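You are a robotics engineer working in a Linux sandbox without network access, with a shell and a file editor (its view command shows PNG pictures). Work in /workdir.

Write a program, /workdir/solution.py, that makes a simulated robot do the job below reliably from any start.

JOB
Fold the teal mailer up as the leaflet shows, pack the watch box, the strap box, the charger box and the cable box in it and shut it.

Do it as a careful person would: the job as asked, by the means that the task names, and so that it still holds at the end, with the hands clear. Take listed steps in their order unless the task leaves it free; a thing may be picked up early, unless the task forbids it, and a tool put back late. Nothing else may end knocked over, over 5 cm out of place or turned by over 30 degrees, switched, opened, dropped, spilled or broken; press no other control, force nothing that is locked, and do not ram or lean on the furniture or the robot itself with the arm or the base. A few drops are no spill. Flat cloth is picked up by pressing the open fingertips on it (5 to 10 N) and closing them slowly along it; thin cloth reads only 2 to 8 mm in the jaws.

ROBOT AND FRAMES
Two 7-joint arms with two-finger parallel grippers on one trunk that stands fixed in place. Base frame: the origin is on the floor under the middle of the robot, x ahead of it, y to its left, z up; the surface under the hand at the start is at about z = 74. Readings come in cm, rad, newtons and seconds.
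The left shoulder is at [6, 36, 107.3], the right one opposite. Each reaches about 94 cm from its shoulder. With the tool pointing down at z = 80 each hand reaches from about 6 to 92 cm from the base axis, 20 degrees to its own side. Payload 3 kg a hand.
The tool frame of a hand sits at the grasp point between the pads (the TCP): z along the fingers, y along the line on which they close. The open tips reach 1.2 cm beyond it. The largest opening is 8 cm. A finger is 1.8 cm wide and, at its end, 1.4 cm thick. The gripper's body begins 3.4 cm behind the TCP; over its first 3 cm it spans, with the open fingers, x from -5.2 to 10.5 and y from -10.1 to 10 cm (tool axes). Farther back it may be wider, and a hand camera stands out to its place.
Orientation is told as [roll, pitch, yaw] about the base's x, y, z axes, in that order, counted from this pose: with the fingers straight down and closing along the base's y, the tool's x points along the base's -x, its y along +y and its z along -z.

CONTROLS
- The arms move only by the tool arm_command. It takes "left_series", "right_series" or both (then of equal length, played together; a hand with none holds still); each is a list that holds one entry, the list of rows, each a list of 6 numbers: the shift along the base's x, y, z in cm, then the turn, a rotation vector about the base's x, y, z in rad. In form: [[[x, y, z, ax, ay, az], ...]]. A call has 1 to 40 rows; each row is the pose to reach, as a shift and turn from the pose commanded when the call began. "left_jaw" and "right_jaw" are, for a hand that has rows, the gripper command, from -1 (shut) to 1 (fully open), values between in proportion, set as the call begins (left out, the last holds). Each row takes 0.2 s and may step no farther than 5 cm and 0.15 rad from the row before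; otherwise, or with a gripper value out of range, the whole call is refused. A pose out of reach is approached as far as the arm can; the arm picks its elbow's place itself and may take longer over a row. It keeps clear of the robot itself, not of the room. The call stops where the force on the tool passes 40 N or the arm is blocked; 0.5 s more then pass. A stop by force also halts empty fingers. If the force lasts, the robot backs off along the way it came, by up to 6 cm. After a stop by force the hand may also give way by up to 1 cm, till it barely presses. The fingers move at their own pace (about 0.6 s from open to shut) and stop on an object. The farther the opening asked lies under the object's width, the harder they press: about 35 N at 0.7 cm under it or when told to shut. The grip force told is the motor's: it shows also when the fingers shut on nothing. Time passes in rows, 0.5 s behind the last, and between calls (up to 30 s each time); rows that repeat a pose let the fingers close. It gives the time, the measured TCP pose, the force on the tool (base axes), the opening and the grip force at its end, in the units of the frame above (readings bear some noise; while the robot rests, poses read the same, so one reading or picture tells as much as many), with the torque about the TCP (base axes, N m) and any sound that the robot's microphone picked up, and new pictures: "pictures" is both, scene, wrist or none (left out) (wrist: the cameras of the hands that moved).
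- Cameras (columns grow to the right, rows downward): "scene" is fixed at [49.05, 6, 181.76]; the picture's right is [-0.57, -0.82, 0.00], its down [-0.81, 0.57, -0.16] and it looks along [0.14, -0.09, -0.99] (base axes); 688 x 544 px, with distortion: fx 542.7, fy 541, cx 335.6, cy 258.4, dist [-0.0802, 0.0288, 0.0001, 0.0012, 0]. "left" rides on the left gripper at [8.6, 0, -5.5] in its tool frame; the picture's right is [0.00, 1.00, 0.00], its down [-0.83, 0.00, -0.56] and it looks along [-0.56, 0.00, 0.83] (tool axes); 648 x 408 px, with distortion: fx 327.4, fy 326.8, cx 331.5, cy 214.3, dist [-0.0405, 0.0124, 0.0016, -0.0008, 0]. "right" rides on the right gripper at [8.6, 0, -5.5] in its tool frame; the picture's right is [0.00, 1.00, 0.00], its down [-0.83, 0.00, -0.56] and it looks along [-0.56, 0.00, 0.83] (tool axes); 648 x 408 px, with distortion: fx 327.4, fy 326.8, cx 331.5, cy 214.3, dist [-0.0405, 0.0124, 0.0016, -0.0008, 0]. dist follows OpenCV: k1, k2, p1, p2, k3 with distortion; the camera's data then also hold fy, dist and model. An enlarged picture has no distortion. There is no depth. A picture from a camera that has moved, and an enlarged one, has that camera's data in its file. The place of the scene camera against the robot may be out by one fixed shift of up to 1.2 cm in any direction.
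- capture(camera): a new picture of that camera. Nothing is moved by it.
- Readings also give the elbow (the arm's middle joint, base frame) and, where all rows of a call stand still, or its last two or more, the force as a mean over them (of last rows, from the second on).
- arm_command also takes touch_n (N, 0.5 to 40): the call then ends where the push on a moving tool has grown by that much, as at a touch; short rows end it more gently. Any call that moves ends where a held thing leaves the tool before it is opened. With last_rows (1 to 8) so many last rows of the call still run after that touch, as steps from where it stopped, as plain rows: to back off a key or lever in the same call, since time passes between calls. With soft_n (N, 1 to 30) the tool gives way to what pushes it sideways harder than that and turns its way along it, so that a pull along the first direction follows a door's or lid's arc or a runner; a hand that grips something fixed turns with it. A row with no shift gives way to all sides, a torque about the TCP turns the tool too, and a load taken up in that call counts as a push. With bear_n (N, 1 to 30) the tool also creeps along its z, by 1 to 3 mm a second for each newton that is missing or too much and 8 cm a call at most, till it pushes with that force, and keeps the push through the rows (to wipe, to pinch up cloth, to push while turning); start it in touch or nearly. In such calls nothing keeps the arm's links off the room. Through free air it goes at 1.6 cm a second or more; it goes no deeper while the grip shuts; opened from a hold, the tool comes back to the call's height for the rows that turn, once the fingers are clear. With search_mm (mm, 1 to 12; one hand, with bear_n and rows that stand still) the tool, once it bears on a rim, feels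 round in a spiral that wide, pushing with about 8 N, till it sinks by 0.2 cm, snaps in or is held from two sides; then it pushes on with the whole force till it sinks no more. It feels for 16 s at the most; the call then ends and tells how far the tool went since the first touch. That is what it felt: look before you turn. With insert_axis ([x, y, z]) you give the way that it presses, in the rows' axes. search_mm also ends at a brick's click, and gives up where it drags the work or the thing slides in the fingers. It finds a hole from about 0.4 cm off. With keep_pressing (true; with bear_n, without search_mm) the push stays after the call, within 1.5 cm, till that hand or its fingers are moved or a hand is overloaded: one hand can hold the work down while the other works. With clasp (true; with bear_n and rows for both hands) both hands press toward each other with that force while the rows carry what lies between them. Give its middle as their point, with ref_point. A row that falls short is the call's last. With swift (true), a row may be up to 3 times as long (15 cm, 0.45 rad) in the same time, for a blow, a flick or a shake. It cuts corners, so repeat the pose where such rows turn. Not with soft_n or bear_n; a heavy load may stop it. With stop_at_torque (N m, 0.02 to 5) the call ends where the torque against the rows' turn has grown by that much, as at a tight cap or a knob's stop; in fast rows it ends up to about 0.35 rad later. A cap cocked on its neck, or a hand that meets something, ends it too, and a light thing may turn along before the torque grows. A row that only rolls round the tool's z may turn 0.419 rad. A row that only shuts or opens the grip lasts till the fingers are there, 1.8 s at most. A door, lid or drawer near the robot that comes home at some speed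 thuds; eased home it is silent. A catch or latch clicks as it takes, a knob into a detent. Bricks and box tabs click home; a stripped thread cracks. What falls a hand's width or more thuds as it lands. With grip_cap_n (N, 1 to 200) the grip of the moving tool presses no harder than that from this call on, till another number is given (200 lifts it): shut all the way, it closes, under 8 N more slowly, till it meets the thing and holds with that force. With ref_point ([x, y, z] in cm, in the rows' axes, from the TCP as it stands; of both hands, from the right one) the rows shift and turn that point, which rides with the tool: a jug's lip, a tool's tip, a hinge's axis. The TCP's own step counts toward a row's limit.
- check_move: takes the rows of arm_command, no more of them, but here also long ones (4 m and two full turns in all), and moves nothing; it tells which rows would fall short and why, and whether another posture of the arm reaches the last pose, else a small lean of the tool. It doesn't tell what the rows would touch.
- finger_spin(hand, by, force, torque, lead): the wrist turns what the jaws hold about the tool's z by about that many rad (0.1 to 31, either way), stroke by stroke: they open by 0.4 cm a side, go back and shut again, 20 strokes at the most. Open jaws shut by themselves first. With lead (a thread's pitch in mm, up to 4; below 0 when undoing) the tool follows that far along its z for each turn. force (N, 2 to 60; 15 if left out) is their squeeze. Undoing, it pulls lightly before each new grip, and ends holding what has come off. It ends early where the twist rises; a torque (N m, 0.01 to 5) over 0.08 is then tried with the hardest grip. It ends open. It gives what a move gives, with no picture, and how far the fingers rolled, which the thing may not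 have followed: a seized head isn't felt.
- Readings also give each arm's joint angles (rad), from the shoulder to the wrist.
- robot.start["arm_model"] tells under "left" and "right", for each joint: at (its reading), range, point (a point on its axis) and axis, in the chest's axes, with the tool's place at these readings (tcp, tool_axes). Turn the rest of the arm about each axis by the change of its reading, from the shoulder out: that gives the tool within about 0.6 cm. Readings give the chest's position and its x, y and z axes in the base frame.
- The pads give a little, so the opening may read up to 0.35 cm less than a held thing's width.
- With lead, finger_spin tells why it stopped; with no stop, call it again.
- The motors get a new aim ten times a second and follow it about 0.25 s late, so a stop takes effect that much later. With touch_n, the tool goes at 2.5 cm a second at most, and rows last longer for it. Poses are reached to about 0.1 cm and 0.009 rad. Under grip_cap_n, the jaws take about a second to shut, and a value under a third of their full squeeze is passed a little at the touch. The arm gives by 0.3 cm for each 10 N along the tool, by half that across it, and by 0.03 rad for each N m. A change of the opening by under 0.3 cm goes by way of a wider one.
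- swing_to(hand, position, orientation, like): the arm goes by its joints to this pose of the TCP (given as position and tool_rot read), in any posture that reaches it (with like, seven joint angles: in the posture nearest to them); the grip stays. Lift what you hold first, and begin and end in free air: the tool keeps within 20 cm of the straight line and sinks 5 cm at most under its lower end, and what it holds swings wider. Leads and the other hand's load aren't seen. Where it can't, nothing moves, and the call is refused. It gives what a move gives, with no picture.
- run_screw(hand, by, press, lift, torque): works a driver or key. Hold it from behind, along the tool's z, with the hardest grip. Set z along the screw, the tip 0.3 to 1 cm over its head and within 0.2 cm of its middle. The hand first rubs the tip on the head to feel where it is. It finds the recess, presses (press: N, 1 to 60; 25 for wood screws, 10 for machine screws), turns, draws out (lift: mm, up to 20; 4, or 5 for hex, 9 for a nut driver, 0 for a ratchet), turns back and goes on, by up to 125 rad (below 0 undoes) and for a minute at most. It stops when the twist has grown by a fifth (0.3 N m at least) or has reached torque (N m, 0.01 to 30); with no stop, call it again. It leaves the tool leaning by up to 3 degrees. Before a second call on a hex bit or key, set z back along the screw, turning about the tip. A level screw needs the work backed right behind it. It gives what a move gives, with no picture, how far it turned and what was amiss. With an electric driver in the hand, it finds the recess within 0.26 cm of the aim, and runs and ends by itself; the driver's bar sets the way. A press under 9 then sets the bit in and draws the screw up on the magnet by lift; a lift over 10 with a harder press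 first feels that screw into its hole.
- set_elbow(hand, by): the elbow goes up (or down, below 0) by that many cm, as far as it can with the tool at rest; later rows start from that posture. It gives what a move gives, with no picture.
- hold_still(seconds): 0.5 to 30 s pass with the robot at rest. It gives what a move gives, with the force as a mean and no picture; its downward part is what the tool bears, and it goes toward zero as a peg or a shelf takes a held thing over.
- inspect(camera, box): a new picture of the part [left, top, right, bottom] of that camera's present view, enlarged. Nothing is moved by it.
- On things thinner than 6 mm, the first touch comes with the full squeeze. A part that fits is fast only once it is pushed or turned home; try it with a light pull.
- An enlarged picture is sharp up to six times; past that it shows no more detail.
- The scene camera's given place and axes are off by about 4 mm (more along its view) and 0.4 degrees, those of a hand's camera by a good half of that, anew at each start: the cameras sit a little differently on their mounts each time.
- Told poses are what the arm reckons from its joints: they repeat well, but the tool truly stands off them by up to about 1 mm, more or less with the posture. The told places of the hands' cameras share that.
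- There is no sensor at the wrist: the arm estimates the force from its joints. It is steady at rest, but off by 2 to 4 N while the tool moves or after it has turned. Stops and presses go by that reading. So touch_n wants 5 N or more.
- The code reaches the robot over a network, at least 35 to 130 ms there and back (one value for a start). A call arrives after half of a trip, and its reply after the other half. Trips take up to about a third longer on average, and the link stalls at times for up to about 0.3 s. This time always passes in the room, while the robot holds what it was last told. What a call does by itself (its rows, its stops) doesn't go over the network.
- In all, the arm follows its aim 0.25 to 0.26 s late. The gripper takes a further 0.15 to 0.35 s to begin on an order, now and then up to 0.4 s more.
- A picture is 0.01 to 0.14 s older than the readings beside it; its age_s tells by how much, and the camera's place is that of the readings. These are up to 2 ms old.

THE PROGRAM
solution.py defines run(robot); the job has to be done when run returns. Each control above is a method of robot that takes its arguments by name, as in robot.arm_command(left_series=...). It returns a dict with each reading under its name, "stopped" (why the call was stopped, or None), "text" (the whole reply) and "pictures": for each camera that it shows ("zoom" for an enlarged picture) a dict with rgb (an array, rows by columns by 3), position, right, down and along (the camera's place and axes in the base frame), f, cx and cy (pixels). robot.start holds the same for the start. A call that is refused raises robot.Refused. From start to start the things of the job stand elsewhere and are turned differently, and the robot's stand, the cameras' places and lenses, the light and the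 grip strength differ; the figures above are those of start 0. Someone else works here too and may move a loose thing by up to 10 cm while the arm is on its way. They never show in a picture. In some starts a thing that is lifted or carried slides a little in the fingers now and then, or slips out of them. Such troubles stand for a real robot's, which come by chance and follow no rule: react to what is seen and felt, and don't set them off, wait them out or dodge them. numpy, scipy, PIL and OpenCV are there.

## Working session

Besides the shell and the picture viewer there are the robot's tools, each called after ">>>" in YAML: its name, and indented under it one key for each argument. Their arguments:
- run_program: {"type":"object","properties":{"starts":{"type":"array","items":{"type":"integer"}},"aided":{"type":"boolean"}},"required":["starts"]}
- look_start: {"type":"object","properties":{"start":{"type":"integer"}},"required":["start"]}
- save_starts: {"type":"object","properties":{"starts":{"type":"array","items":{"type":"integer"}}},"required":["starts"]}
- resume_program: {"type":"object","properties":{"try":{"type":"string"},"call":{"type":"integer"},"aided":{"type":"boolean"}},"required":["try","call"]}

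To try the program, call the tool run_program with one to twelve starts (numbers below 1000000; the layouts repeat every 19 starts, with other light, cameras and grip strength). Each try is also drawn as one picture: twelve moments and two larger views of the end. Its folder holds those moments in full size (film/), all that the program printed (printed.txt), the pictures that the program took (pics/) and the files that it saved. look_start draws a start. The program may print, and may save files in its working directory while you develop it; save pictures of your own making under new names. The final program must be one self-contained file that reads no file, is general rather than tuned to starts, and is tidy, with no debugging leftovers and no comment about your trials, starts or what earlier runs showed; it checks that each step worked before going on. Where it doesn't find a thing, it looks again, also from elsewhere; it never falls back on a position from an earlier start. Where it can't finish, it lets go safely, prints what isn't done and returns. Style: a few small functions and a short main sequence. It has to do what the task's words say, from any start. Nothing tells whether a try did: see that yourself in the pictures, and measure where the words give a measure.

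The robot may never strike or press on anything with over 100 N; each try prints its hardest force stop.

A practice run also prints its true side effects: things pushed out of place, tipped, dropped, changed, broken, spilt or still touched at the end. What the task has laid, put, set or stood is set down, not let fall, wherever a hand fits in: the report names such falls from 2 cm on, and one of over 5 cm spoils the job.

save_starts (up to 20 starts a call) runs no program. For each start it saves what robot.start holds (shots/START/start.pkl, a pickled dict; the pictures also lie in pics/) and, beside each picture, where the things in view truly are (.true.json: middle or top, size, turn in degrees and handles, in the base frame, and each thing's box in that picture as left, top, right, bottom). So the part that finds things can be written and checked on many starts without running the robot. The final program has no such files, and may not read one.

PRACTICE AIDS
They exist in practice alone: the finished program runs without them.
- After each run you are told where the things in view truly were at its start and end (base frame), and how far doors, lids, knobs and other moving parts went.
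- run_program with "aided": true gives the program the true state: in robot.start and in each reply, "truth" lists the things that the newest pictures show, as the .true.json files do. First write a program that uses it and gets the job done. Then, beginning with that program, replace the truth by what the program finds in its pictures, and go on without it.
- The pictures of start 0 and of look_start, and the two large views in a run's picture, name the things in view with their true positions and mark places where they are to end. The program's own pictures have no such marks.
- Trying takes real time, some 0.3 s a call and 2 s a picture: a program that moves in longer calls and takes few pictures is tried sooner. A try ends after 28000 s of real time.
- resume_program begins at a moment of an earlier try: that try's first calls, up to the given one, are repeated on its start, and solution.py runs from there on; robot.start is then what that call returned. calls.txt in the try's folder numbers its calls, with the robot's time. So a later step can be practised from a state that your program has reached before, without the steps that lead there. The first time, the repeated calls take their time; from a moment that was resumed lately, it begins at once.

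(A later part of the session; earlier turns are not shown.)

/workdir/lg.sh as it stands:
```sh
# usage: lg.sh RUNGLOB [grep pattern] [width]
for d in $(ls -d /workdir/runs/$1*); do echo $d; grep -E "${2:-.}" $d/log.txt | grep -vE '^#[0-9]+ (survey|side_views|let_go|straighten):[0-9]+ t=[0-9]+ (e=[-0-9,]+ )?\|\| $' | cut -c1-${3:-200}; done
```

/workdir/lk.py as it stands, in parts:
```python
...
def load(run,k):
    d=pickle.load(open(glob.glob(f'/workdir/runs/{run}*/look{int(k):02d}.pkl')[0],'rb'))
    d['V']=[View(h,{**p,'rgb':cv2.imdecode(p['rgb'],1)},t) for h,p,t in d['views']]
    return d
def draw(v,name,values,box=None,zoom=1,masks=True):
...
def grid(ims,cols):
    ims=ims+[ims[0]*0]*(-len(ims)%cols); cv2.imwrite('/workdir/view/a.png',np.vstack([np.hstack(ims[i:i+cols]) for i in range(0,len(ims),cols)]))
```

```bash
cd /workdir; sh lg.sh 057_start13 '@@' 170; sh lg.sh 057_start13 . 230 | awk '/pack|pick/{f=1} f' | grep -v 'box1\|box2' | tail -90
```

```text
/workdir/runs/057_start13
@@ look1 #3 (60.8,-2.0,-0.0) err=(0.31,0.04,-0.0)  miss=0.00 1.3s
@@ table edge=44.0 left=42.0
@@ box watch box (64.4,33.1,147.3) err=(0.18,0.22,0.3)
@@ box strap box (77.1,32.3,120.1) err=(0.43,0.20,0.1)
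@@ box charger box (57.0,-39.5,46.4) err=(0.22,0.03,0.4)
@@ box cable box (78.3,-34.2,30.2) err=(0.45,-0.11,0.2)
@@ look2 #12 (52.3,-5.7,-6.8) err=(0.20,0.11,0.2)  miss=0.00 2.0s
@@ look3 #22 (51.3,-5.9,-9.1) err=(0.20,0.12,-0.1)  miss=0.00 0.7s
@@ look4 #28 (51.1,-6.0,-9.0) err=(-0.03,0.04,0.0)  miss=0.00 1.6s
@@ look5 #45 (51.1,-6.0,-8.9) err=(-0.17,0.08,0.1) tilt=14 back=0 miss=0.00 0.9s
@@ look6 #64 (51.3,-6.1,-9.7) err=(-0.16,0.07,0.3) front=83 tilt=14 back=0 miss=0.00 1.2s
@@ look7 #83 (50.9,-6.1,-11.0) err=(0.04,0.04,0.0) back=83 tilt=2 lid=3 front=84 miss=0.04 1.4s
@@ look8 #107 (58.1,0.1,0.2) err=(0.03,0.08,0.2) right front ear=101 right back ear=82 front=83 back=77 miss=0.04 1.2s
@@ look9 #130 (58.3,0.0,0.6) err=(0.06,0.05,0.6) left front ear=86 left back ear=82 front=84 back=77 miss=0.05 1.4s
@@ look10 #170 (58.3,0.1,1.1) err=(0.00,0.06,0.1) left wall=92 left rim=85 left lining=95 front=93 back=83 miss=0.04 1.4s
@@ look11 #199 (58.3,0.1,1.5) err=(0.05,0.00,0.5) right wall=92 right rim=84 right lining=95 front=93 back=83 miss=0.05 1.6s
@@ look12 #218 (58.3,0.1,2.0) err=(-0.06,0.03,1.0) right wing=101 lid=9 miss=0.13 5.4s
@@ look13 #237 (58.2,0.2,2.6) err=(-0.06,0.03,0.6) left wing=101 lid=7 miss=0.09 1.0s
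@@ look14 #258 (58.3,0.2,2.5) err=(0.05,0.07,0.5) lid=-51 flap=62 miss=0.04 1.2s
@@ box15 strap box (76.8,32.1,120.3) err=(0.11,-0.04,0.3)
@@ look16 #273 (58.3,0.2,2.6) err=(0.09,0.14,0.6)  miss=0.06 0.4s
@@ box strap box (57.6,0.3,92.6) err=(-0.07,0.06,0.6)
@@ box17 cable box (78.0,-34.0,30.6) err=(0.10,0.08,0.6)
@@ look18 #289 (58.3,0.2,2.6) err=(0.07,0.14,0.6)  miss=0.07 0.3s
@@ box cable box (60.8,-2.4,0.4) err=(0.29,0.12,-1.6)
@@ box19 charger box (56.9,-39.5,46.4) err=(0.13,0.01,0.4)
@@ look20 #304 (58.3,0.2,2.5) err=(0.06,0.13,0.5)  miss=0.07 0.3s
@@ box charger box (60.5,3.4,3.3) err=(-0.04,0.07,1.3)
@@ box21 watch box (64.2,33.4,144.8) err=(-0.05,0.49,-2.2)
@@ look22 #319 (58.3,0.2,2.6) err=(0.07,0.10,0.6)  miss=0.06 0.3s
@@ box watch box (59.7,0.1,93.1) err=(0.38,0.21,0.1)
@@ look23 #338 (57.1,-0.2,-1.4) err=(-0.28,0.03,0.6) lid=60 flap=37 miss=0.20 5.1s
@@ look24 #357 (57.0,-0.1,-1.3) err=(-0.41,0.11,0.7) lid=61 flap=41 miss=0.20 5.0s
@@ look25 #378 (57.0,-0.1,-1.5) err=(-0.50,0.10,0.5) lid=60 flap=42 miss=0.19 4.5s
@@ PRINT Stopped, as shut_lid did not work. Not done: shutting the mailer.
@@ END real 1607s {'teal': [57.5, -0.2, 74.1, -2.0, 0.0], 'watch': [58.5, -0.4, 77.0, 89.0, 2.0], 'strap': [55.7, 0.0, 75.1, 88.0, 0.0], 'charger': [59.9, 2.8, 75.2, 178.
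#259 pick:518 t=664 L p=[19.62,31.46,12.74] F=[0,1,1] w=4.96 || 
#261 pick:524 t=666 L p=[19.79,31.19,4.24] F=[0,1,1] w=4.96 || 
#262 pick:525 t=667 L p=[19.68,31.25,1.75] F=[-1,2,1] w=4.96 || 
#263 pick:526 t=669 L p=[19.69,31.26,1.76] F=[-1,1,2] w=2.64 || 
#264 pick:528 t=671 L p=[19.7,31.25,4.77] F=[1,2,1] w=2.64 || strap=(76.8,32.1,z3.8,120) 
#265 pack:580 t=676 L p=[-0.69,0.02,9.46] F=[-1,2,1] w=2.64 || strap=(57.6,0.2,z8.5,92,tilt7) 
#266 pack:583 t=678 L p=[-0.65,-0.01,3.69] F=[0,2,1] w=2.64 || strap=(57.6,0.2,z2.7,92,tilt7) 
#267 set_down:537 t=679 L p=[-0.66,-0.01,3.7] F=[0,1,1] w=2.64 || 
#268 set_down:540 t=681 L p=[-0.66,-0.01,3.71] F=[1,2,1] w=3.25 || strap=(57.7,0.2,z1.1,92) 
#269 set_down:541 t=682 L p=[-0.64,-0.02,10.7] F=[1,1,1] w=3.25 || 
@@ look16 #273 (58.3,0.2,2.6) err=(0.09,0.14,0.6)  miss=0.06 0.4s
@@ box strap box (57.6,0.3,92.6) err=(-0.07,0.06,0.6)
#274 pick:518 t=695 R p=[18.8,-34.7,12.84] F=[0,-1,3] w=6.79 || 
#276 pick:524 t=697 R p=[18.61,-34.72,4.3] F=[0,-1,2] w=6.79 || 
#277 pick:525 t=698 R p=[18.62,-34.73,1.85] F=[0,-1,3] w=6.79 || 
#278 pick:526 t=701 R p=[18.63,-34.74,1.83] F=[0,-1,2] w=4.52 || 
#279 pick:528 t=702 R p=[18.6,-34.72,4.87] F=[1,-2,0] w=4.52 || cable=(77.8,-34.0,z3.8,30) 
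#280 pack:580 t=708 R p=[3.24,0.27,9.46] F=[0,1,1] w=4.52 || cable=(61.3,0.5,z8.4,2,tilt4) 
#281 pack:583 t=710 R p=[2.25,-2.69,3.13] F=[0,0,1] w=4.52 || strap=(56.5,0.1,z1.1,92) cable=(60.4,-2.5,z2.1,2,tilt4) 
#282 set_down:537 t=711 R p=[2.24,-2.67,3.13] F=[-1,0,1] w=4.52 || 
#283 set_down:540 t=713 R p=[2.24,-2.67,3.13] F=[0,0,1] w=5.1 || cable=(60.5,-2.5,z1.1,2) 
#284 set_down:541 t=715 R p=[2.2,-2.64,10.15] F=[0,-1,1] w=5.1 || 
@@ look18 #289 (58.3,0.2,2.6) err=(0.07,0.14,0.6)  miss=0.07 0.3s
@@ box cable box (60.8,-2.4,0.4) err=(0.29,0.12,-1.6)
#290 pick:518 t=728 R p=[-2.66,-39.34,13.07] F=[0,-1,4] w=6.79 || 
#292 pick:524 t=730 R p=[-2.66,-39.51,4.57] F=[1,2,3] w=6.79 || 
#293 pick:525 t=731 R p=[-2.67,-39.51,1.98] F=[2,1,3] w=6.79 || 
#294 pick:526 t=733 R p=[-2.67,-39.51,2.01] F=[1,1,3] w=4.49 || 
#295 pick:528 t=735 R p=[-2.7,-39.5,5.07] F=[1,2,1] w=4.49 || charger=(56.8,-39.4,z3.9,136) 
#296 pack:580 t=740 R p=[2.42,3.04,9.55] F=[0,-1,1] w=4.49 || charger=(60.5,3.2,z8.4,-178,tilt4) 
#297 pack:583 t=742 R p=[2.41,3.09,3.21] F=[0,-1,2] w=4.49 || charger=(60.5,3.3,z2.1,-177,tilt4) 
#298 set_down:537 t=743 R p=[2.41,3.09,3.21] F=[1,-1,3] w=4.49 || 
#299 set_down:540 t=745 R p=[2.41,3.09,3.21] F=[0,-1,2] w=5.1 || charger=(60.5,3.3,z1.2,-178) 
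#300 set_down:541 t=747 R p=[2.41,3.05,10.19] F=[0,0,1] w=5.1 || 
@@ look20 #304 (58.3,0.2,2.5) err=(0.06,0.13,0.5)  miss=0.07 0.3s
@@ box charger box (60.5,3.4,3.3) err=(-0.04,0.07,1.3)
#305 pick:518 t=758 L p=[7.01,32.82,12.96] F=[0,-1,0] w=6.99 || 
#307 pick:524 t=760 L p=[7.16,33.03,4.52] F=[-1,1,1] w=6.99 || 
#308 pick:525 t=762 L p=[7.14,33.02,2.02] F=[1,0,2] w=6.99 || 
#309 pick:526 t=764 L p=[7.14,33.02,2.01] F=[1,0,2] w=4.73 || watch=(64.4,33.2,z0.9,146) 
#310 pick:528 t=765 L p=[7.11,33.03,5.01] F=[0,0,0] w=4.73 || watch=(64.4,33.2,z3.9,146) 
#311 pack:580 t=770 L p=[0.63,0.09,9.42] F=[1,0,1] w=4.73 || watch=(59.1,-0.1,z8.3,93,tilt11) 
#312 pack:583 t=772 L p=[0.71,0.1,4.52] F=[1,1,2] w=4.73 || watch=(59.1,-0.1,z3.4,93,tilt11) 
#313 set_down:537 t=772 L p=[0.71,0.1,4.55] F=[0,1,1] w=4.73 || 
#314 set_down:540 t=774 L p=[0.71,0.1,4.55] F=[0,1,1] w=5.34 || watch=(59.3,-0.1,z3.0,93,tilt2) 
#315 set_down:541 t=776 L p=[0.7,0.14,11.6] F=[1,1,1] w=5.34 || 
@@ look22 #319 (58.3,0.2,2.6) err=(0.07,0.10,0.6)  miss=0.06 0.3s
@@ box watch box (59.7,0.1,93.1) err=(0.38,0.21,0.1)
#320 shut_lid:937 t=790 L p=[-0.06,14.12,10.25] F=[-1,1,0] w=6.0 || 
#321 shut_lid:938 t=792 L p=[-0.02,10.05,8.42] F=[-2,0,-1] w=6.0 || 
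#322 bear_down:688 t=793 L p=[0.01,10.08,7.5] F=[-1,0,-1] w=6.0 || 
#323 bear_down:689 t=795 L p=[0.1,10.01,7.26] F=[-4,1,17] w=6.0 || 
#324 shut_lid:940 t=800 R p=[20.17,0.34,18.28] F=[1,-1,0] w=4.41 || 
#325 shut_lid:941 t=805 R p=[-0.92,0.09,11.86] F=[1,-1,1] w=4.52 || tuck=112 lid=50 
#326 shut_lid:942 t=805 R p=[-0.98,0.07,11.93] F=[-2,-3,2] w=4.26 STOP:stopped in row 1 (right hand): the held thing left the tool; the commanded pose is now the || tuck=114 
#327 shut_lid:943 t=807 R p=[-5.43,-0.11,10.54] F=[3,-1,0] w=8.0 || teal=(57.3,-0.2,z0.1,-2) watch=(58.4,-0.5,z3.0,89,tilt2) strap=(55.6,-0.1,z1.1,88) charger=(59.9,2.8,z1.2,178) cable=(59.4,-3.1,z1.1,-2) tuck=64 lid=64 
#328 shut_lid:944 t=809 R p=[-6.13,-0.05,7.43] F=[-7,-7,23] w=7.92 || tuck=34 lid=87 
#329 shut_lid:945 t=815 || tuck=32 
#330 shut_lid:946 t=817 R p=[-6.19,-0.08,14.45] F=[1,-2,-2] w=8.0 || tuck=50 lid=50 f=91 
#331 let_go:394 t=819 || b=91 
@@ look23 #338 (57.1,-0.2,-1.4) err=(-0.28,0.03,0.6) lid=60 flap=37 miss=0.20 5.1s
#339 shut_lid:937 t=846 L p=[-0.37,13.97,10.26] F=[-2,-2,1] w=6.0 || 
#340 shut_lid:938 t=847 L p=[-0.38,9.98,8.45] F=[-3,0,0] w=6.0 || 
#341 bear_down:688 t=848 L p=[-0.41,9.96,7.5] F=[-3,0,0] w=6.0 || 
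#342 bear_down:689 t=850 L p=[-0.32,9.87,7.27] F=[-6,2,16] w=6.03 || 
#343 shut_lid:940 t=855 R p=[19.81,0.26,18.11] F=[1,-2,0] w=4.41 || 
#344 shut_lid:941 t=859 R p=[-1.26,0.03,11.69] F=[0,-1,1] w=4.41 || lid=65 
#345 shut_lid:942 t=861 R p=[-3.17,-0.03,8.87] F=[1,-3,0] w=4.38 || lid=85 
#346 shut_lid:943 t=863 R p=[-6.7,-0.07,10.49] F=[1,-2,0] w=8.0 || tuck=53 lid=68 
#347 shut_lid:944 t=865 R p=[-7.32,-0.02,7.44] F=[-8,-9,23] w=7.92 || tuck=37 lid=87 
#348 shut_lid:945 t=871 || tuck=32 
#349 shut_lid:946 t=873 R p=[-7.37,-0.08,14.45] F=[1,-2,-1] w=8.0 || tuck=50 lid=51 
@@ look24 #357 (57.0,-0.1,-1.3) err=(-0.41,0.11,0.7) lid=61 flap=41 miss=0.20 5.0s
#358 shut_lid:937 t=901 L p=[-0.55,14.12,10.35] F=[-1,0,0] w=6.0 || 
#359 shut_lid:938 t=903 L p=[-0.48,10.07,8.56] F=[-3,2,-1] w=6.0 || 
#360 bear_down:688 t=904 L p=[-0.51,10.15,7.57] F=[-1,-1,1] w=6.0 || 
#361 bear_down:689 t=906 L p=[-0.48,10.05,7.29] F=[-6,1,14] w=6.0 || 
#362 shut_lid:940 t=911 R p=[19.68,0.39,18.13] F=[0,-3,0] w=4.38 || 
#363 shut_lid:941 t=915 R p=[-1.5,0.1,11.7] F=[1,-2,0] w=4.41 || lid=65 
#364 shut_lid:942 t=917 R p=[-3.45,0.06,8.96] F=[0,-1,2] w=4.38 || lid=84 
#365 shut_lid:943 t=918 R p=[-7.03,0.04,10.61] F=[1,-2,1] w=8.0 || tuck=54 lid=68 
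#366 shut_lid:944 t=920 R p=[-7.65,0.01,7.44] F=[-6,-9,23] w=7.92 || tuck=38 lid=87 
#367 shut_lid:945 t=926 || tuck=32 
#368 shut_lid:946 t=928 R p=[-7.68,0.04,14.52] F=[0,-2,0] w=8.0 || tuck=50 lid=51 
@@ look25 #378 (57.0,-0.1,-1.5) err=(-0.50,0.10,0.5) lid=60 flap=42 miss=0.19 4.5s
@@ PRINT Stopped, as shut_lid did not work. Not done: shutting the mailer.
@@ END real 1607s {'teal': [57.5, -0.2, 74.1, -2.0, 0.0], 'watch': [58.5, -0.4, 77.0, 89.0, 2.0], 'strap': [55.7, 0.0, 75.1, 88.0, 0.0], 'charger': [59.9, 2.8, 75.2, 178.0, 0.0], 'cable': [59.5, -3.1, 75.1, -2.0, 0.0], 'LfE': 90, 
```

View /workdir/runs/057_start10/film.png

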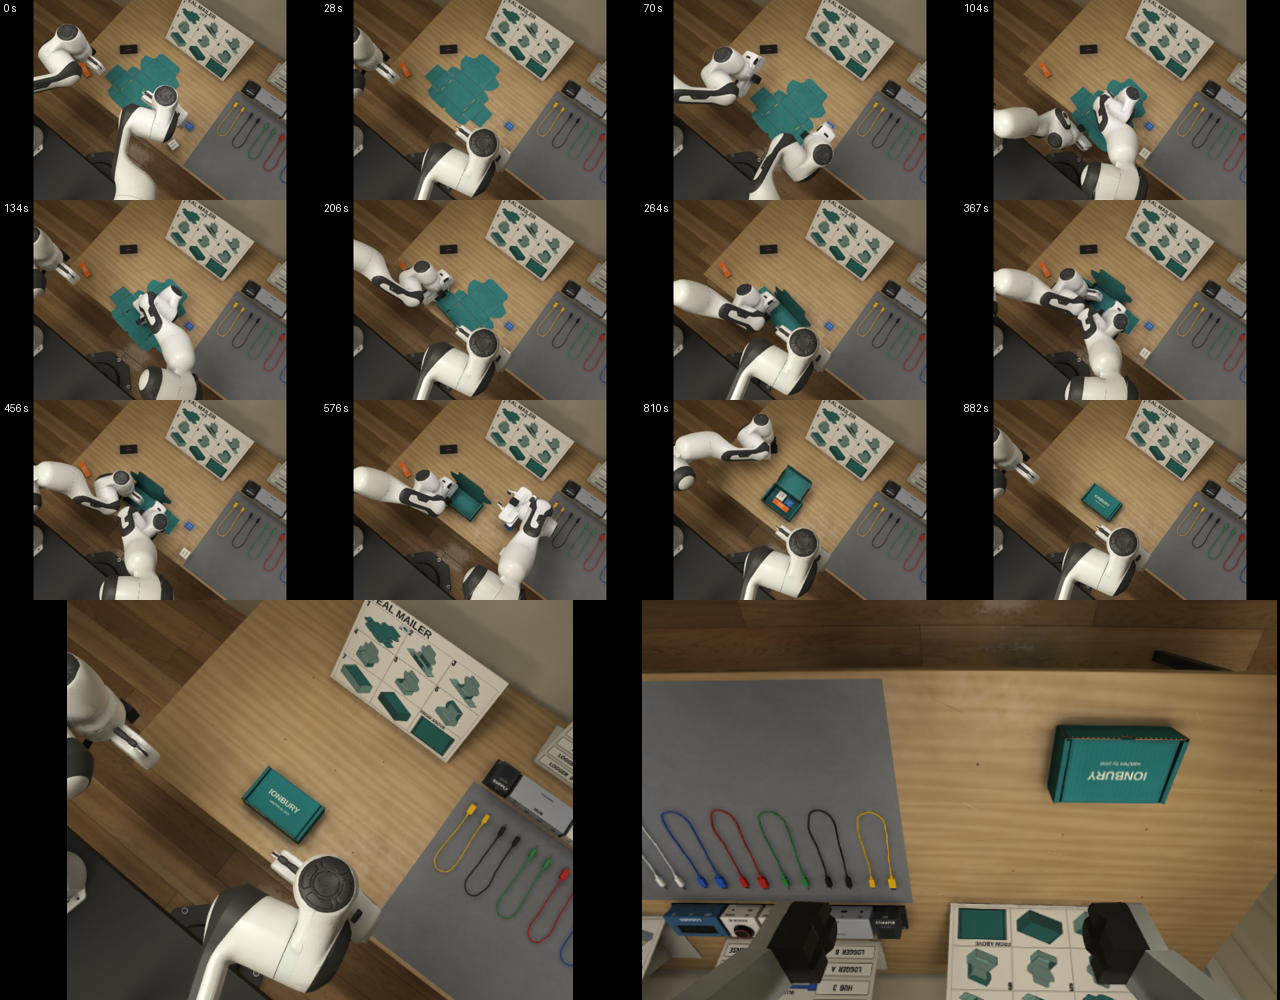

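```bash
cd /workdir; sh lg.sh 057_start17 . 230 | grep -n -B14 -A12 'not gripped' | cut -c1-220;  sh lg.sh 057_start17 . 330 | awk '/open_lid/{f=1} f' | tail -32 | cut -c1-260
```

```text
24-#21 pick:525 t=43 R p=[12.62,23.45,1.98] F=[1,2,2] w=6.8 || 
25-#22 pick:526 t=45 R p=[12.62,23.44,1.99] F=[1,2,2] w=4.51 || 
26-#23 pick:528 t=47 R p=[12.62,23.49,4.99] F=[-1,1,1] w=4.51 || charger=(61.0,-7.9,z3.9,-110) 
27-#24 park:562 t=50 R p=[9.93,44.09,5.0] F=[1,1,2] w=4.51 || charger=(65.2,-28.3,z3.9,-90) 
28-#25 set_down:537 t=51 R p=[9.98,44.05,2.15] F=[1,2,0] w=4.51 || charger=(65.1,-28.2,z1.1,-90) 
29-#26 set_down:540 t=53 R p=[9.97,44.06,2.13] F=[1,0,2] w=5.1 || 
30-#27 set_down:541 t=55 R p=[9.98,44.08,9.18] F=[0,-1,2] w=5.1 || 
31-@@ look5 #31 (72.3,16.4,-175.7) err=(0.35,0.06,0.3)  miss=0.00 0.8s
32-#32 pick:518 t=68 R p=[-6.74,28.26,12.79] F=[2,0,1] w=6.8 || 
33-@@ box6 cable box (80.2,-11.4,33.3) err=(0.09,0.02,0.3)
34-#34 pick:524 t=70 R p=[-6.26,28.19,4.3] F=[1,-1,2] w=6.8 || 
35-#35 pick:525 t=71 R p=[-6.33,28.14,1.86] F=[2,0,2] w=6.8 || 
36-#36 pick:526 t=74 R p=[-6.34,28.19,1.82] F=[2,-1,1] w=4.51 || 
37-#37 pick:528 t=76 R p=[-6.27,28.14,4.78] F=[4,-1,0] STOP:stopped in row 4 (right hand): the held thing left the tool; the commanded pose is now the || 
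38:@@ PRINT park: the cable box was not gripped
39-@@ look7 #41 (72.4,16.4,-175.7) err=(0.42,0.09,0.3)  miss=0.00 0.8s
40-#42 pick:518 t=90 R p=[-6.84,28.11,12.85] F=[2,0,1] w=6.75 || 
41-@@ box8 cable box (80.3,-11.3,32.8) err=(0.06,0.03,-0.2)
42-#44 pick:524 t=92 R p=[-6.28,28.04,4.33] F=[2,-2,2] w=6.75 || 
43-#45 pick:525 t=93 R p=[-6.3,28.05,1.89] F=[1,-1,1] w=6.75 || 
44-#46 pick:526 t=95 R p=[-6.28,28.05,1.89] F=[1,0,1] w=4.51 || 
45-#47 pick:528 t=97 R p=[-6.3,28.06,4.85] F=[3,0,0] w=4.51 || cable=(80.1,-11.2,z3.8,-148) 
46-#48 park:562 t=99 R p=[-5.93,40.74,4.85] F=[2,1,0] w=4.51 || cable=(80.6,-23.8,z3.8,-180) 
47-#49 set_down:537 t=100 R p=[-5.94,40.73,1.95] F=[1,0,2] w=4.51 || cable=(80.6,-23.8,z0.9,-180) 
48-#50 set_down:540 t=103 R p=[-5.99,40.77,1.96] F=[0,1,1] w=5.1 || 
49-#51 set_down:541 t=104 R p=[-5.95,40.75,8.99] F=[0,2,1] w=5.1 || 
50-@@ look9 #55 (72.4,16.5,-175.7) err=(0.43,0.19,0.3)  miss=0.00 0.8s
@@ look27 #357 (58.5,-0.1,-0.6) err=(0.13,-0.03,-0.6)  miss=0.06 0.3s
@@ box strap box NONE
@@ box strap box NONE
#361 pick:518 t=919 R p=[-0.39,0.08,12.8] F=[-6,3,2] w=4.97 || 
@@ box28 strap box (58.0,-0.0,88.8) err=(-0.04,0.18,-0.2)
#363 pick:524 t=921 R p=[-0.44,0.11,4.35] F=[-4,3,2] w=4.97 || 
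#364 pick:525 t=922 R p=[-0.22,0.21,2.58] F=[-7,-2,18] w=4.97 || 
#365 pick:526 t=924 R p=[-0.2,0.22,2.58] F=[-6,0,17] w=2.62 || 
#366 pick:528 t=926 R p=[-0.2,0.21,4.76] F=[-3,2,2] w=2.62 || teal=(58.1,-0.2,z0.1,0) strap=(57.9,-0.2,z3.3,-91,tilt1) 
#367 pack:580 t=931 R p=[7.13,16.7,9.47] F=[-3,6,0] w=2.62 || teal=(56.2,-18.2,z0.1,18) strap=(58.0,-0.3,z8.0,-91,tilt6) 
#368 pack:583 t=933 R p=[7.07,16.69,3.72] F=[-2,3,2] w=2.62 || strap=(57.9,-0.4,z2.3,-91,tilt6) 
#369 set_down:537 t=934 R p=[7.07,16.7,3.74] F=[-2,3,2] w=2.62 || 
#370 set_down:540 t=936 R p=[7.12,16.73,3.72] F=[-2,3,2] w=3.32 || strap=(58.0,-0.4,z0.8,-91) 
#371 set_down:541 t=938 R p=[7.14,16.67,10.77] F=[-2,5,2] w=3.32 || 
@@ look29 #375 (56.4,-18.2,19.0) err=(0.21,-0.02,1.0)  miss=0.09 0.8s
@@ box strap box (57.7,-0.3,88.9) err=(-0.25,0.07,-0.1)
#376 pick:518 t=952 R p=[7.11,16.55,12.77] F=[-3,3,1] w=4.94 || 
@@ box30 strap box (57.9,-0.4,89.1) err=(-0.14,0.03,0.1)
#378 pick:524 t=954 R p=[7.16,16.48,4.26] F=[-3,3,1] w=4.94 || 
#379 pick:525 t=955 R p=[7.07,16.49,1.72] F=[-3,3,3] w=4.94 || 
#380 pick:526 t=957 R p=[7.11,16.47,1.75] F=[-2,2,3] w=2.65 || 
#381 pick:528 t=959 R p=[7.1,16.48,4.74] F=[-2,3,1] w=2.65 || strap=(57.8,-0.3,z3.8,-91) 
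#382 pack:580 t=965 R p=[2.89,36.19,9.45] F=[-3,4,2] w=2.65 || teal=(59.8,-54.5,z0.1,11) strap=(55.9,-18.4,z8.5,-71,tilt7) charger=(67.2,-35.0,z0.9,-28) Ltop=86 Lin=93 
#383 pack:583 t=967 R p=[2.87,36.26,3.72] F=[-3,3,2] w=2.65 || strap=(55.9,-18.4,z2.8,-71,tilt7) 
#384 set_down:537 t=968 R p=[2.89,36.23,3.69] F=[-3,3,2] w=2.65 || 
#385 set_down:540 t=970 R p=[2.89,36.23,3.7] F=[-3,3,2] w=3.35 || strap=(55.9,-18.4,z0.8,-71) 
#386 set_down:541 t=972 R p=[2.88,36.19,10.7] F=[-4,5,2] w=3.35 || 
@@ look31 #391 (75.3,-37.8,72.8) err=(15.46,16.67,61.8)  miss=0.75 0.3s
@@ look32 #394 (72.7,-37.3,55.7) err=(12.89,17.18,44.7)  miss=0.82 0.3s
@@ look33 #397 (74.8,-37.1,78.0) err=(15.02,17.36,67.0)  miss=0.86 0.3s
@@ PRINT Stopped, as the mailer was not found. Not done: packing the strap box, packing the cable box, packing the charger box, packing the watch box, shutting the mailer.
@@ END real 1638s {'teal': [59.8, -54.5, 74.1, 11.0, 0.0], 'watch': [61.9, 43.5, 74.9, 0.0, 0.0], 'strap': [55.9, -18.4, 74.8, -71.0, 0.0], 'charger': [67.2, -35.0, 74.9, -28.0, 0.0], 'cable': [80.7, -23.9, 74.8, 180.0, 0.0], 'RlidW': 94, 'tuck': 59, 'LlidW': 
```

```bash
cd /workdir; sh lg.sh 057_start10 'fold_back|hold_down|bear_down|look[5-9] |look10' 260 | head -50; sh lg.sh 057_start10 'shut_lid' 260; sh lg.sh 057_start3 'shut_lid|fold_back' 260;  sh lg.sh 057_start3 '@@ look' 160 | tail -18
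```

```text
/workdir/runs/057_start10
@@ look5 #36 (51.4,-5.9,-9.1) err=(0.26,-0.06,-0.1)  miss=0.00 0.8s
@@ look6 #42 (51.1,-5.8,-9.3) err=(-0.02,-0.02,-0.3)  miss=0.00 1.7s
#43 hold_down:694 t=96 R p=[6.6,0.05,4.97] F=[-1,-1,-1] e=35,-29 || 
#44 bear_down:688 t=97 R p=[6.53,0.03,2.16] F=[-1,-1,-1] || 
#45 bear_down:689 t=99 R p=[6.52,0.06,1.7] F=[-6,-3,15] || 
@@ look7 #59 (51.1,-5.8,-9.4) err=(-0.15,0.03,-0.4) tilt=13 back=-0 miss=0.00 1.0s
#60 hold_down:694 t=134 R p=[-1.11,-0.76,4.89] F=[0,-1,-1] e=36,-34 || 
#61 bear_down:688 t=136 R p=[-0.9,-0.75,2.17] F=[0,-1,-1] || teal=(51.1,-5.8,z0.1,-9) 
#62 bear_down:689 t=138 R p=[-0.87,-0.77,1.74] F=[-2,-5,16] || 
@@ look8 #78 (51.3,-5.8,-10.2) err=(-0.18,0.07,-0.2) front=84 tilt=13 back=-0 miss=0.00 1.3s
#79 hold_down:694 t=184 L p=[-0.13,17.56,4.63] F=[-1,0,-1] w=6.48 e=34,-35 || 
#80 bear_down:688 t=185 L p=[0.1,17.52,1.87] F=[-1,-1,-1] w=6.48 || teal=(51.3,-5.8,z0.2,-10,tilt1) 
#81 bear_down:689 t=186 L p=[0.12,17.54,1.72] F=[-2,-1,-1] w=6.48 STOP:stopped in row 2 (left hand): the force on the tool passed its limit at 40 N (the readings || 
@@ PRINT fold_back: a move was stopped (stopped in row 2 (left hand): the force on the tool passed its limit at 40 N (the readings are from after the stop); the commanded pose is now the measured one)
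@@ look9 #88 (51.3,-5.9,-10.2) err=(-0.19,0.05,-0.2) back=0 tilt=14 lid=-0 front=84 miss=0.00 1.4s
#89 hold_down:694 t=206 L p=[-0.11,17.42,4.68] F=[0,0,-2] w=6.48 e=40,-35 || 
#90 bear_down:688 t=207 L p=[0.1,17.34,1.99] F=[-1,0,-1] w=6.48 || teal=(51.3,-5.8,z0.2,-10,tilt1) 
#91 bear_down:689 t=209 L p=[0.13,17.35,1.71] F=[-7,3,14] w=6.51 || 
#92 fold_back:754 t=215 R p=[29.06,1.02,6.51] F=[-2,-2,0] || 
#93 fold_back:755 t=216 R p=[28.08,0.95,3.63] F=[1,-2,-1] || 
#94 fold_back:756 t=220 R p=[6.67,0.98,21.97] F=[0,0,-2] || tuck=3 lid=11 b=81 
#95 fold_back:757 t=222 R p=[-2.72,0.96,19.58] F=[-1,-2,0] || 
#96 fold_back:758 t=225 R p=[4.28,0.97,13.97] F=[-1,-1,1] || lid=5 tuck=1 b=99 
#97 fold_back:759 t=226 R p=[3.38,1.03,4.69] F=[0,-1,3] || b=134 lid=1 
#98 fold_back:760 t=228 R p=[3.13,1.03,4.17] F=[6,-2,16] || b=141 LbE=-6 RbE=-6 
#99 fold_back:761 t=234 || b=146 LbE=-24 RbE=-24 
#100 fold_back:762 t=238 R p=[14.81,1.24,24.57] F=[-3,-2,-2] || teal=(51.0,-5.8,z0.2,-11) LbE=-9 b=84 
@@ look10 #108 (51.0,-5.8,-11.2) err=(0.03,-0.04,-0.2) back=83 tilt=1 lid=4 front=84 miss=0.05 1.3s
#352 bear_down:688 t=842 L p=[0.14,9.82,7.58] F=[3,0,2] w=6.0 || 
#353 bear_down:689 t=844 L p=[0.16,9.68,7.27] F=[2,0,16] w=6.0 || 
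/workdir/runs/057_start10
#350 shut_lid:937 t=840 L p=[0.1,13.73,10.27] F=[3,-1,1] w=6.0 || 
#351 shut_lid:938 t=841 L p=[0.1,9.79,8.58] F=[3,0,1] w=6.0 || 
#354 shut_lid:940 t=849 R p=[20.22,-0.2,18.23] F=[0,7,-3] w=4.4 || 
#355 shut_lid:941 t=853 R p=[-0.9,-0.13,11.92] F=[0,7,-1] w=4.49 || tuck=112 lid=49 
#356 shut_lid:942 t=854 R p=[-2.87,-0.16,8.95] F=[-1,7,0] w=4.51 || lid=69 
#357 shut_lid:943 t=856 R p=[-6.33,-0.13,10.73] F=[1,6,-1] w=8.01 || tuck=104 lid=64 
#358 shut_lid:944 t=858 R p=[-7.09,-0.13,6.85] F=[-2,5,3] w=7.97 || tuck=88 lid=91 
#359 shut_lid:945 t=864 || 
#360 shut_lid:946 t=866 R p=[-7.08,-0.16,14.57] F=[-1,7,-4] w=8.01 || b=91 
/workdir/runs/057_start3
#121 fold_back:754 t=300 R p=[29.26,1.08,6.25] F=[1,-1,0] || 
#122 fold_back:755 t=302 R p=[28.16,1.01,3.44] F=[5,-3,-1] || 
#123 fold_back:756 t=306 R p=[6.84,1.17,22.02] F=[2,1,-1] || tuck=3 lid=11 b=81 
#124 fold_back:757 t=308 R p=[-2.56,1.01,19.59] F=[2,-1,-1] || 
#125 fold_back:758 t=310 R p=[4.38,1.08,14.04] F=[2,-1,-2] || lid=5 tuck=1 b=99 
#126 fold_back:759 t=312 R p=[3.47,1.07,4.84] F=[1,1,0] || b=133 lid=1 
#127 fold_back:760 t=313 R p=[3.21,1.13,4.33] F=[4,-1,13] || b=140 LbE=-6 RbE=-6 
#128 fold_back:761 t=320 || b=145 LbE=-20 RbE=-20 
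#129 fold_back:762 t=323 R p=[14.89,1.32,24.74] F=[0,0,-1] || teal=(53.6,-6.5,z0.2,-12) LbE=-7 b=84 
#376 shut_lid:937 t=927 L p=[0.18,13.96,10.3] F=[6,1,-1] w=5.97 || 
#377 shut_lid:938 t=928 L p=[0.16,9.96,8.5] F=[5,2,-1] w=5.97 || 
#380 shut_lid:940 t=937 R p=[20.36,0.0,18.18] F=[-1,2,-3] w=4.39 || 
#381 shut_lid:941 t=941 R p=[-0.78,0.0,11.91] F=[-1,2,1] w=4.47 || tuck=110 lid=52 
#382 shut_lid:942 t=942 R p=[-2.74,-0.02,8.95] F=[0,2,-1] w=4.51 || tuck=108 lid=72 
#383 shut_lid:943 t=944 R p=[-6.34,-0.01,10.63] F=[-1,2,-3] w=8.0 || tuck=103 lid=68 
#384 shut_lid:944 t=946 R p=[-6.94,-0.01,6.91] F=[-4,-1,5] w=7.93 || tuck=87 lid=92 
#385 shut_lid:945 t=951 || 
#386 shut_lid:946 t=954 R p=[-7.1,-0.01,14.56] F=[0,2,-2] w=8.0 || b=90 
@@ look8 #65 (55.4,-5.3,-11.5) err=(0.35,0.39,0.5)  miss=0.00 2.3s
@@ look9 #75 (54.3,-5.9,-10.3) err=(0.49,0.52,-0.3)  miss=0.00 0.9s
@@ look10 #81 (53.8,-6.3,-10.5) err=(0.05,0.07,-0.5)  miss=0.00 1.8s
@@ look11 #98 (53.9,-6.4,-10.8) err=(0.07,0.04,0.2) tilt=1 back=13 miss=0.01 1.0s
@@ look12 #117 (54.1,-6.5,-11.1) err=(-0.12,0.02,-0.1) front=84 tilt=13 back=-0 miss=0.00 1.1s
@@ look13 #136 (53.7,-6.5,-12.4) err=(0.08,0.01,-0.4) back=82 tilt=1 lid=4 front=85 miss=0.09 1.3s
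@@ look14 #160 (58.2,0.1,0.1) err=(0.13,0.09,0.1) right front ear=87 right back ear=81 front=85 back=76 miss=0.04 1.3s
@@ look15 #183 (58.4,-0.0,-0.2) err=(0.07,0.08,-0.2) left front ear=87 left back ear=83 front=85 back=74 miss=0.04 1.3s
@@ look16 #224 (58.5,-0.1,-0.3) err=(0.09,-0.04,-0.3) left wall=91 left rim=84 left lining=95 front=93 back=83 miss=0.05 1.6s
@@ look17 #253 (58.7,-0.2,-0.7) err=(0.12,0.04,-0.7) right wall=92 right rim=84 right lining=95 front=93 back=83 miss=0.04 1.6s
@@ look18 #272 (58.9,-0.2,-0.3) err=(0.06,0.04,0.7) right wing=100 lid=9 miss=0.21 6.3s
@@ look19 #291 (59.0,-0.2,-0.8) err=(0.13,0.04,0.2) left wing=102 lid=9 miss=0.19 5.7s
@@ look20 #314 (58.1,0.0,0.2) err=(0.17,0.01,0.2) lid=-51 flap=62 miss=0.05 1.1s
@@ look22 #329 (58.0,-0.0,0.2) err=(0.15,-0.04,0.2)  miss=0.09 0.3s
@@ look24 #344 (58.1,-0.0,0.1) err=(0.19,-0.02,0.1)  miss=0.08 0.2s
@@ look26 #360 (58.1,-0.0,0.1) err=(0.18,-0.00,0.1)  miss=0.08 0.3s
@@ look28 #375 (58.1,-0.0,0.1) err=(0.20,-0.01,0.1)  miss=0.08 0.3s
@@ look29 #394 (58.2,0.0,-179.9) err=(0.23,0.03,-179.9) lid=89 flap=91 miss=0.15 4.6s
```

```bash
cd /workdir; sh lg.sh 057_start17 . 330 | awk '/open_lid/{f=1} f' | grep -B14 -m1 look27 | cut -c1-200; python3 - <<'E'
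from lk import *
ims=[]
for run,k in (('057_start17',27),('057_start13',16),('057_start13',22)):
    d=load(run,k); n='strap box' if k!=22 else 'watch box'
    for v in d['V']: ims.append(draw(v,n,None,(42,80,-20,20),2))
grid(ims,2)
E
```

```text
#331 open_lid:915 t=859 L p=[15.49,5.35,19.79] F=[2,-4,2] w=5.99 || b=85 
#333 let_go:390 t=862 R p=[-5.61,-2.59,4.51] F=[-3,3,1] w=2.97 || 
@@ look25 #341 (58.5,-0.1,-0.6) err=(0.10,-0.01,-0.6) lid=-51 flap=63 miss=0.03 0.9s
#342 pick:518 t=881 L p=[-7.94,44.28,12.85] F=[2,-4,2] w=5.0 || 
@@ box26 strap box (50.4,44.1,76.1) err=(0.06,0.03,0.1)
#344 pick:524 t=883 L p=[-8.05,44.22,4.33] F=[3,-3,2] w=5.0 || 
#345 pick:525 t=885 L p=[-8.06,44.27,1.78] F=[4,-4,3] w=5.0 || 
#346 pick:526 t=887 L p=[-8.06,44.27,1.8] F=[4,-4,2] w=2.65 || 
#347 pick:528 t=888 L p=[-8.06,44.27,4.84] F=[2,-2,1] w=2.65 || strap=(50.3,44.1,z3.8,-104) 
#348 pack:580 t=893 L p=[-0.61,-0.04,9.49] F=[2,-3,1] w=2.65 || strap=(57.9,-0.2,z8.5,-91,tilt7) 
#349 pack:583 t=895 L p=[-0.6,-0.02,3.74] F=[3,-4,0] w=2.65 || strap=(57.9,-0.2,z2.7,-91,tilt7) 
#350 set_down:537 t=896 L p=[-0.6,-0.02,3.73] F=[3,-3,1] w=2.65 || 
#351 set_down:540 t=898 L p=[-0.6,-0.02,3.73] F=[4,-3,0] w=3.35 || strap=(58.0,-0.2,z1.1,-91) 
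#352 set_down:541 t=900 L p=[-0.6,0.03,10.73] F=[2,-3,2] w=3.35 || 
@@ look27 #357 (58.5,-0.1,-0.6) err=(0.13,-0.03,-0.6)  miss=0.06 0.3s
```

View /workdir/view/a.png

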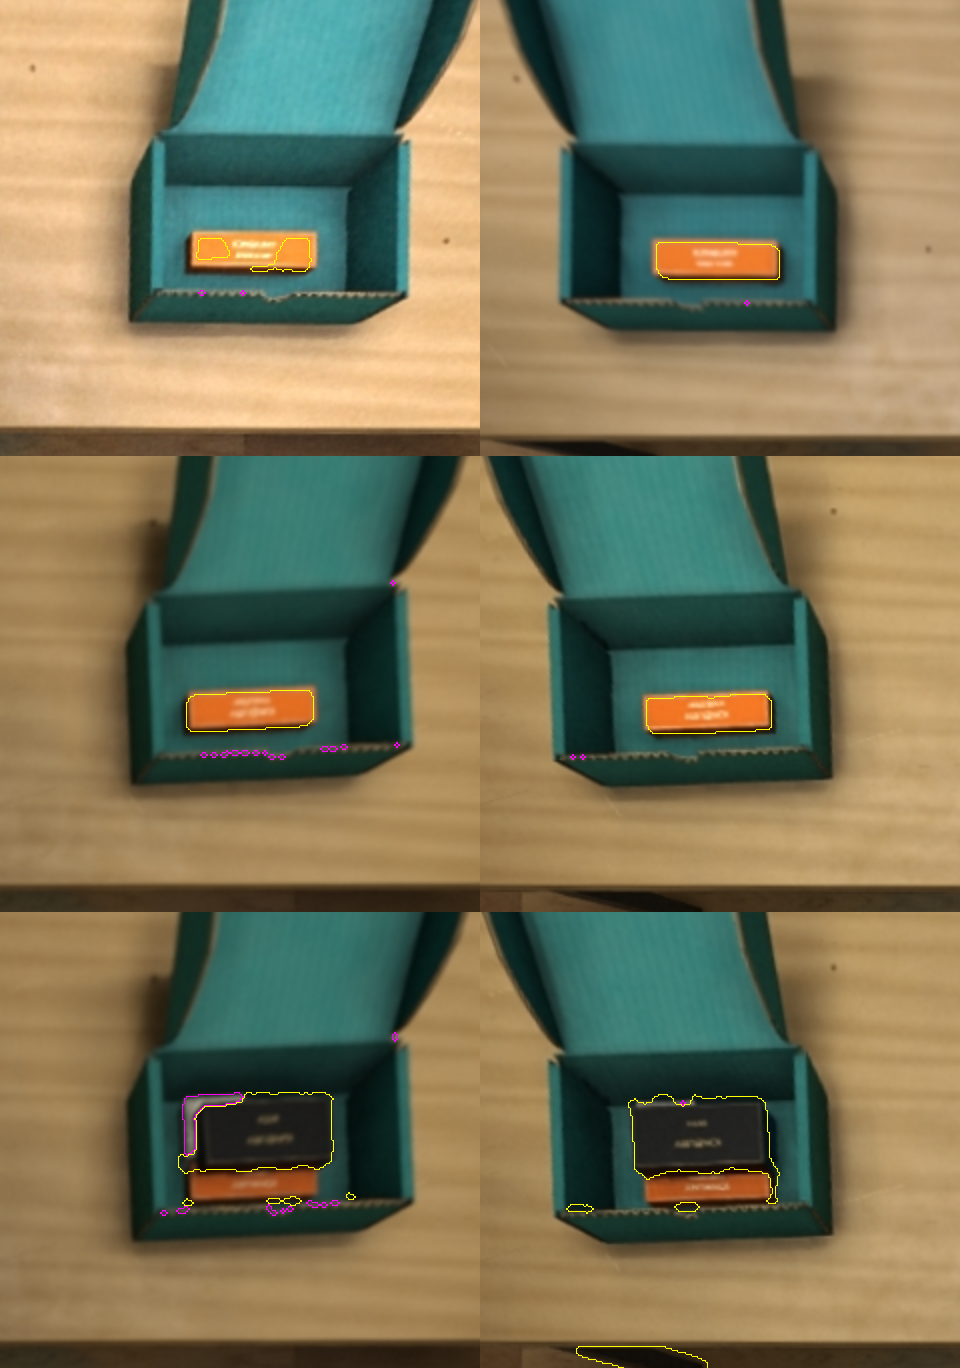

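```bash
cd /workdir; cat /tmp/v3.py; echo; cat /tmp/v4.py; nproc; ls shots
```

```text
import sys,time,pickle,json,glob; sys.path.insert(0,'/workdir')
from final import *
def views(i):
    d=pickle.load(open(f'/workdir/shots/{i}/start.pkl','rb')); T={}
    for f in glob.glob(f'/workdir/shots/{i}/pics/*.true.json'): T.update({t['name']:t for t in json.load(open(f))['things']})
    V=[]
    for h in SIDE:
        R=Rot.from_euler('xyz',d[h+'_tool_rot']).as_matrix()@DOWN
        V.append(View(h,d['pictures'][h],A(d[h+'_position'])+R@[.9,0,TIP]))
    return V,T
for i in list(range(19)):
    V,T=views(i); S=Scene(None); t0=time.time(); v,m=S.match(V,{}); t=T['teal mailer']
    s=f"{i} {time.time()-t0:.1f}s d=({v['x']-t['centre'][0]:.2f},{v['y']-t['centre'][1]:.2f},{wrap(v['yaw']-t['yaw']-90):.1f}) m={m:.2f} " if v else f'{i} none '
    for n in BOXES:
        b=T.get(n); q=S.box_in(V,n)
        s+=f"| {n[:2]} "+(f"{q.origin[0]-b['centre'][0]:.1f},{q.origin[1]-b['centre'][1]:.1f},{wrap(q.yaw-b['yaw']-90*(n[1]=='a' and n[0]=='c'),90 if n[1]=='h' else 180):.0f} " if q and b else f"none{b and b['centre'][:2]} ")
    print(s,f'{time.time()-t0:.1f}s')

import sys; sys.path.insert(0,'/workdir')
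from lk import *
import time
np.set_printoptions(precision=2,suppress=True,linewidth=200)
exec(open('/tmp/v3.py').read().split('for i in list')[0])
E=[];F=[];res=[]
for i in list(range(19))+list(range(100,120)):
    V,T=views(i); S=Scene(None); v,m=S.match(V,{}); t=T['teal mailer']
    if not v or m>.3: print(i,'bad'); continue
    err=lambda v:[v['x']-t['centre'][0],v['y']-t['centre'][1],wrap(v['yaw']-t['yaw']-90)]
    E.append(err(v)+[v[k] for k in S.mount]); F.append(err(fit(V,'mailer',{**v,**S.mount},dict(x=3,y=3,yaw=8))[0]))
print(np.mean(E,0),np.std(E,0),np.mean(F,0),np.std(F,0),sep='\n')
for run,k in (('053',4),('054_start9',12),('054_start0',8)):
    d=load(run,k); S=Scene(None); t0=time.time(); v,m=S.match(d['V'],{}); c=d['truth']['teal']; print(run,A([v['x']-c[0],v['y']-c[1],wrap(v['yaw']-c[3])]),m,A([v[k] for k in S.mount]),time.time()-t0)
2
0
1
10
100
101
102
103
104
105
106
107
108
109
11
110
111
112
113
114
115
116
117
118
119
12
13
14
15
16
17
18
2
3
4
5
6
7
8
9
```

>>> save_starts:
  starts: [120,121,122,123,124,125,126,127,128,129,130,131,132,133,134,135,136,137,138,139]

```text
shots/120: start.pkl, pics/000_scene.true.json, pics/000_right.true.json, pics/000_left.true.json
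shots/121: start.pkl, pics/000_scene.true.json, pics/000_right.true.json, pics/000_left.true.json
shots/122: start.pkl, pics/000_scene.true.json, pics/000_right.true.json, pics/000_left.true.json
shots/123: start.pkl, pics/000_scene.true.json, pics/000_right.true.json, pics/000_left.true.json
shots/124: start.pkl, pics/000_scene.true.json, pics/000_right.true.json, pics/000_left.true.json
shots/125: start.pkl, pics/000_scene.true.json, pics/000_right.true.json, pics/000_left.true.json
shots/126: start.pkl, pics/000_scene.true.json, pics/000_right.true.json, pics/000_left.true.json
shots/127: start.pkl, pics/000_scene.true.json, pics/000_right.true.json, pics/000_left.true.json
shots/128: start.pkl, pics/000_scene.true.json, pics/000_right.true.json, pics/000_left.true.json
shots/129: start.pkl, pics/000_scene.true.json, pics/000_right.true.json, pics/000_left.true.json
shots/130: start.pkl, pics/000_scene.true.json, pics/000_right.true.json, pics/000_left.true.json
shots/131: start.pkl, pics/000_scene.true.json, pics/000_right.true.json, pics/000_left.true.json
shots/132: start.pkl, pics/000_scene.true.json, pics/000_right.true.json, pics/000_left.true.json
shots/133: start.pkl, pics/000_scene.true.json, pics/000_right.true.json, pics/000_left.true.json
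shots/134: start.pkl, pics/000_scene.true.json, pics/000_right.true.json, pics/000_left.true.json
shots/135: start.pkl, pics/000_scene.true.json, pics/000_right.true.json, pics/000_left.true.json
shots/136: start.pkl, pics/000_scene.true.json, pics/000_right.true.json, pics/000_left.true.json
shots/137: start.pkl, pics/000_scene.true.json, pics/000_right.true.json, pics/000_left.true.json
shots/138: start.pkl, pics/000_scene.true.json, pics/000_right.true.json, pics/000_left.true.json
shots/139: start.pkl, pics/000_scene.true.json, pics/000_right.true.json, pics/000_left.true.json
```

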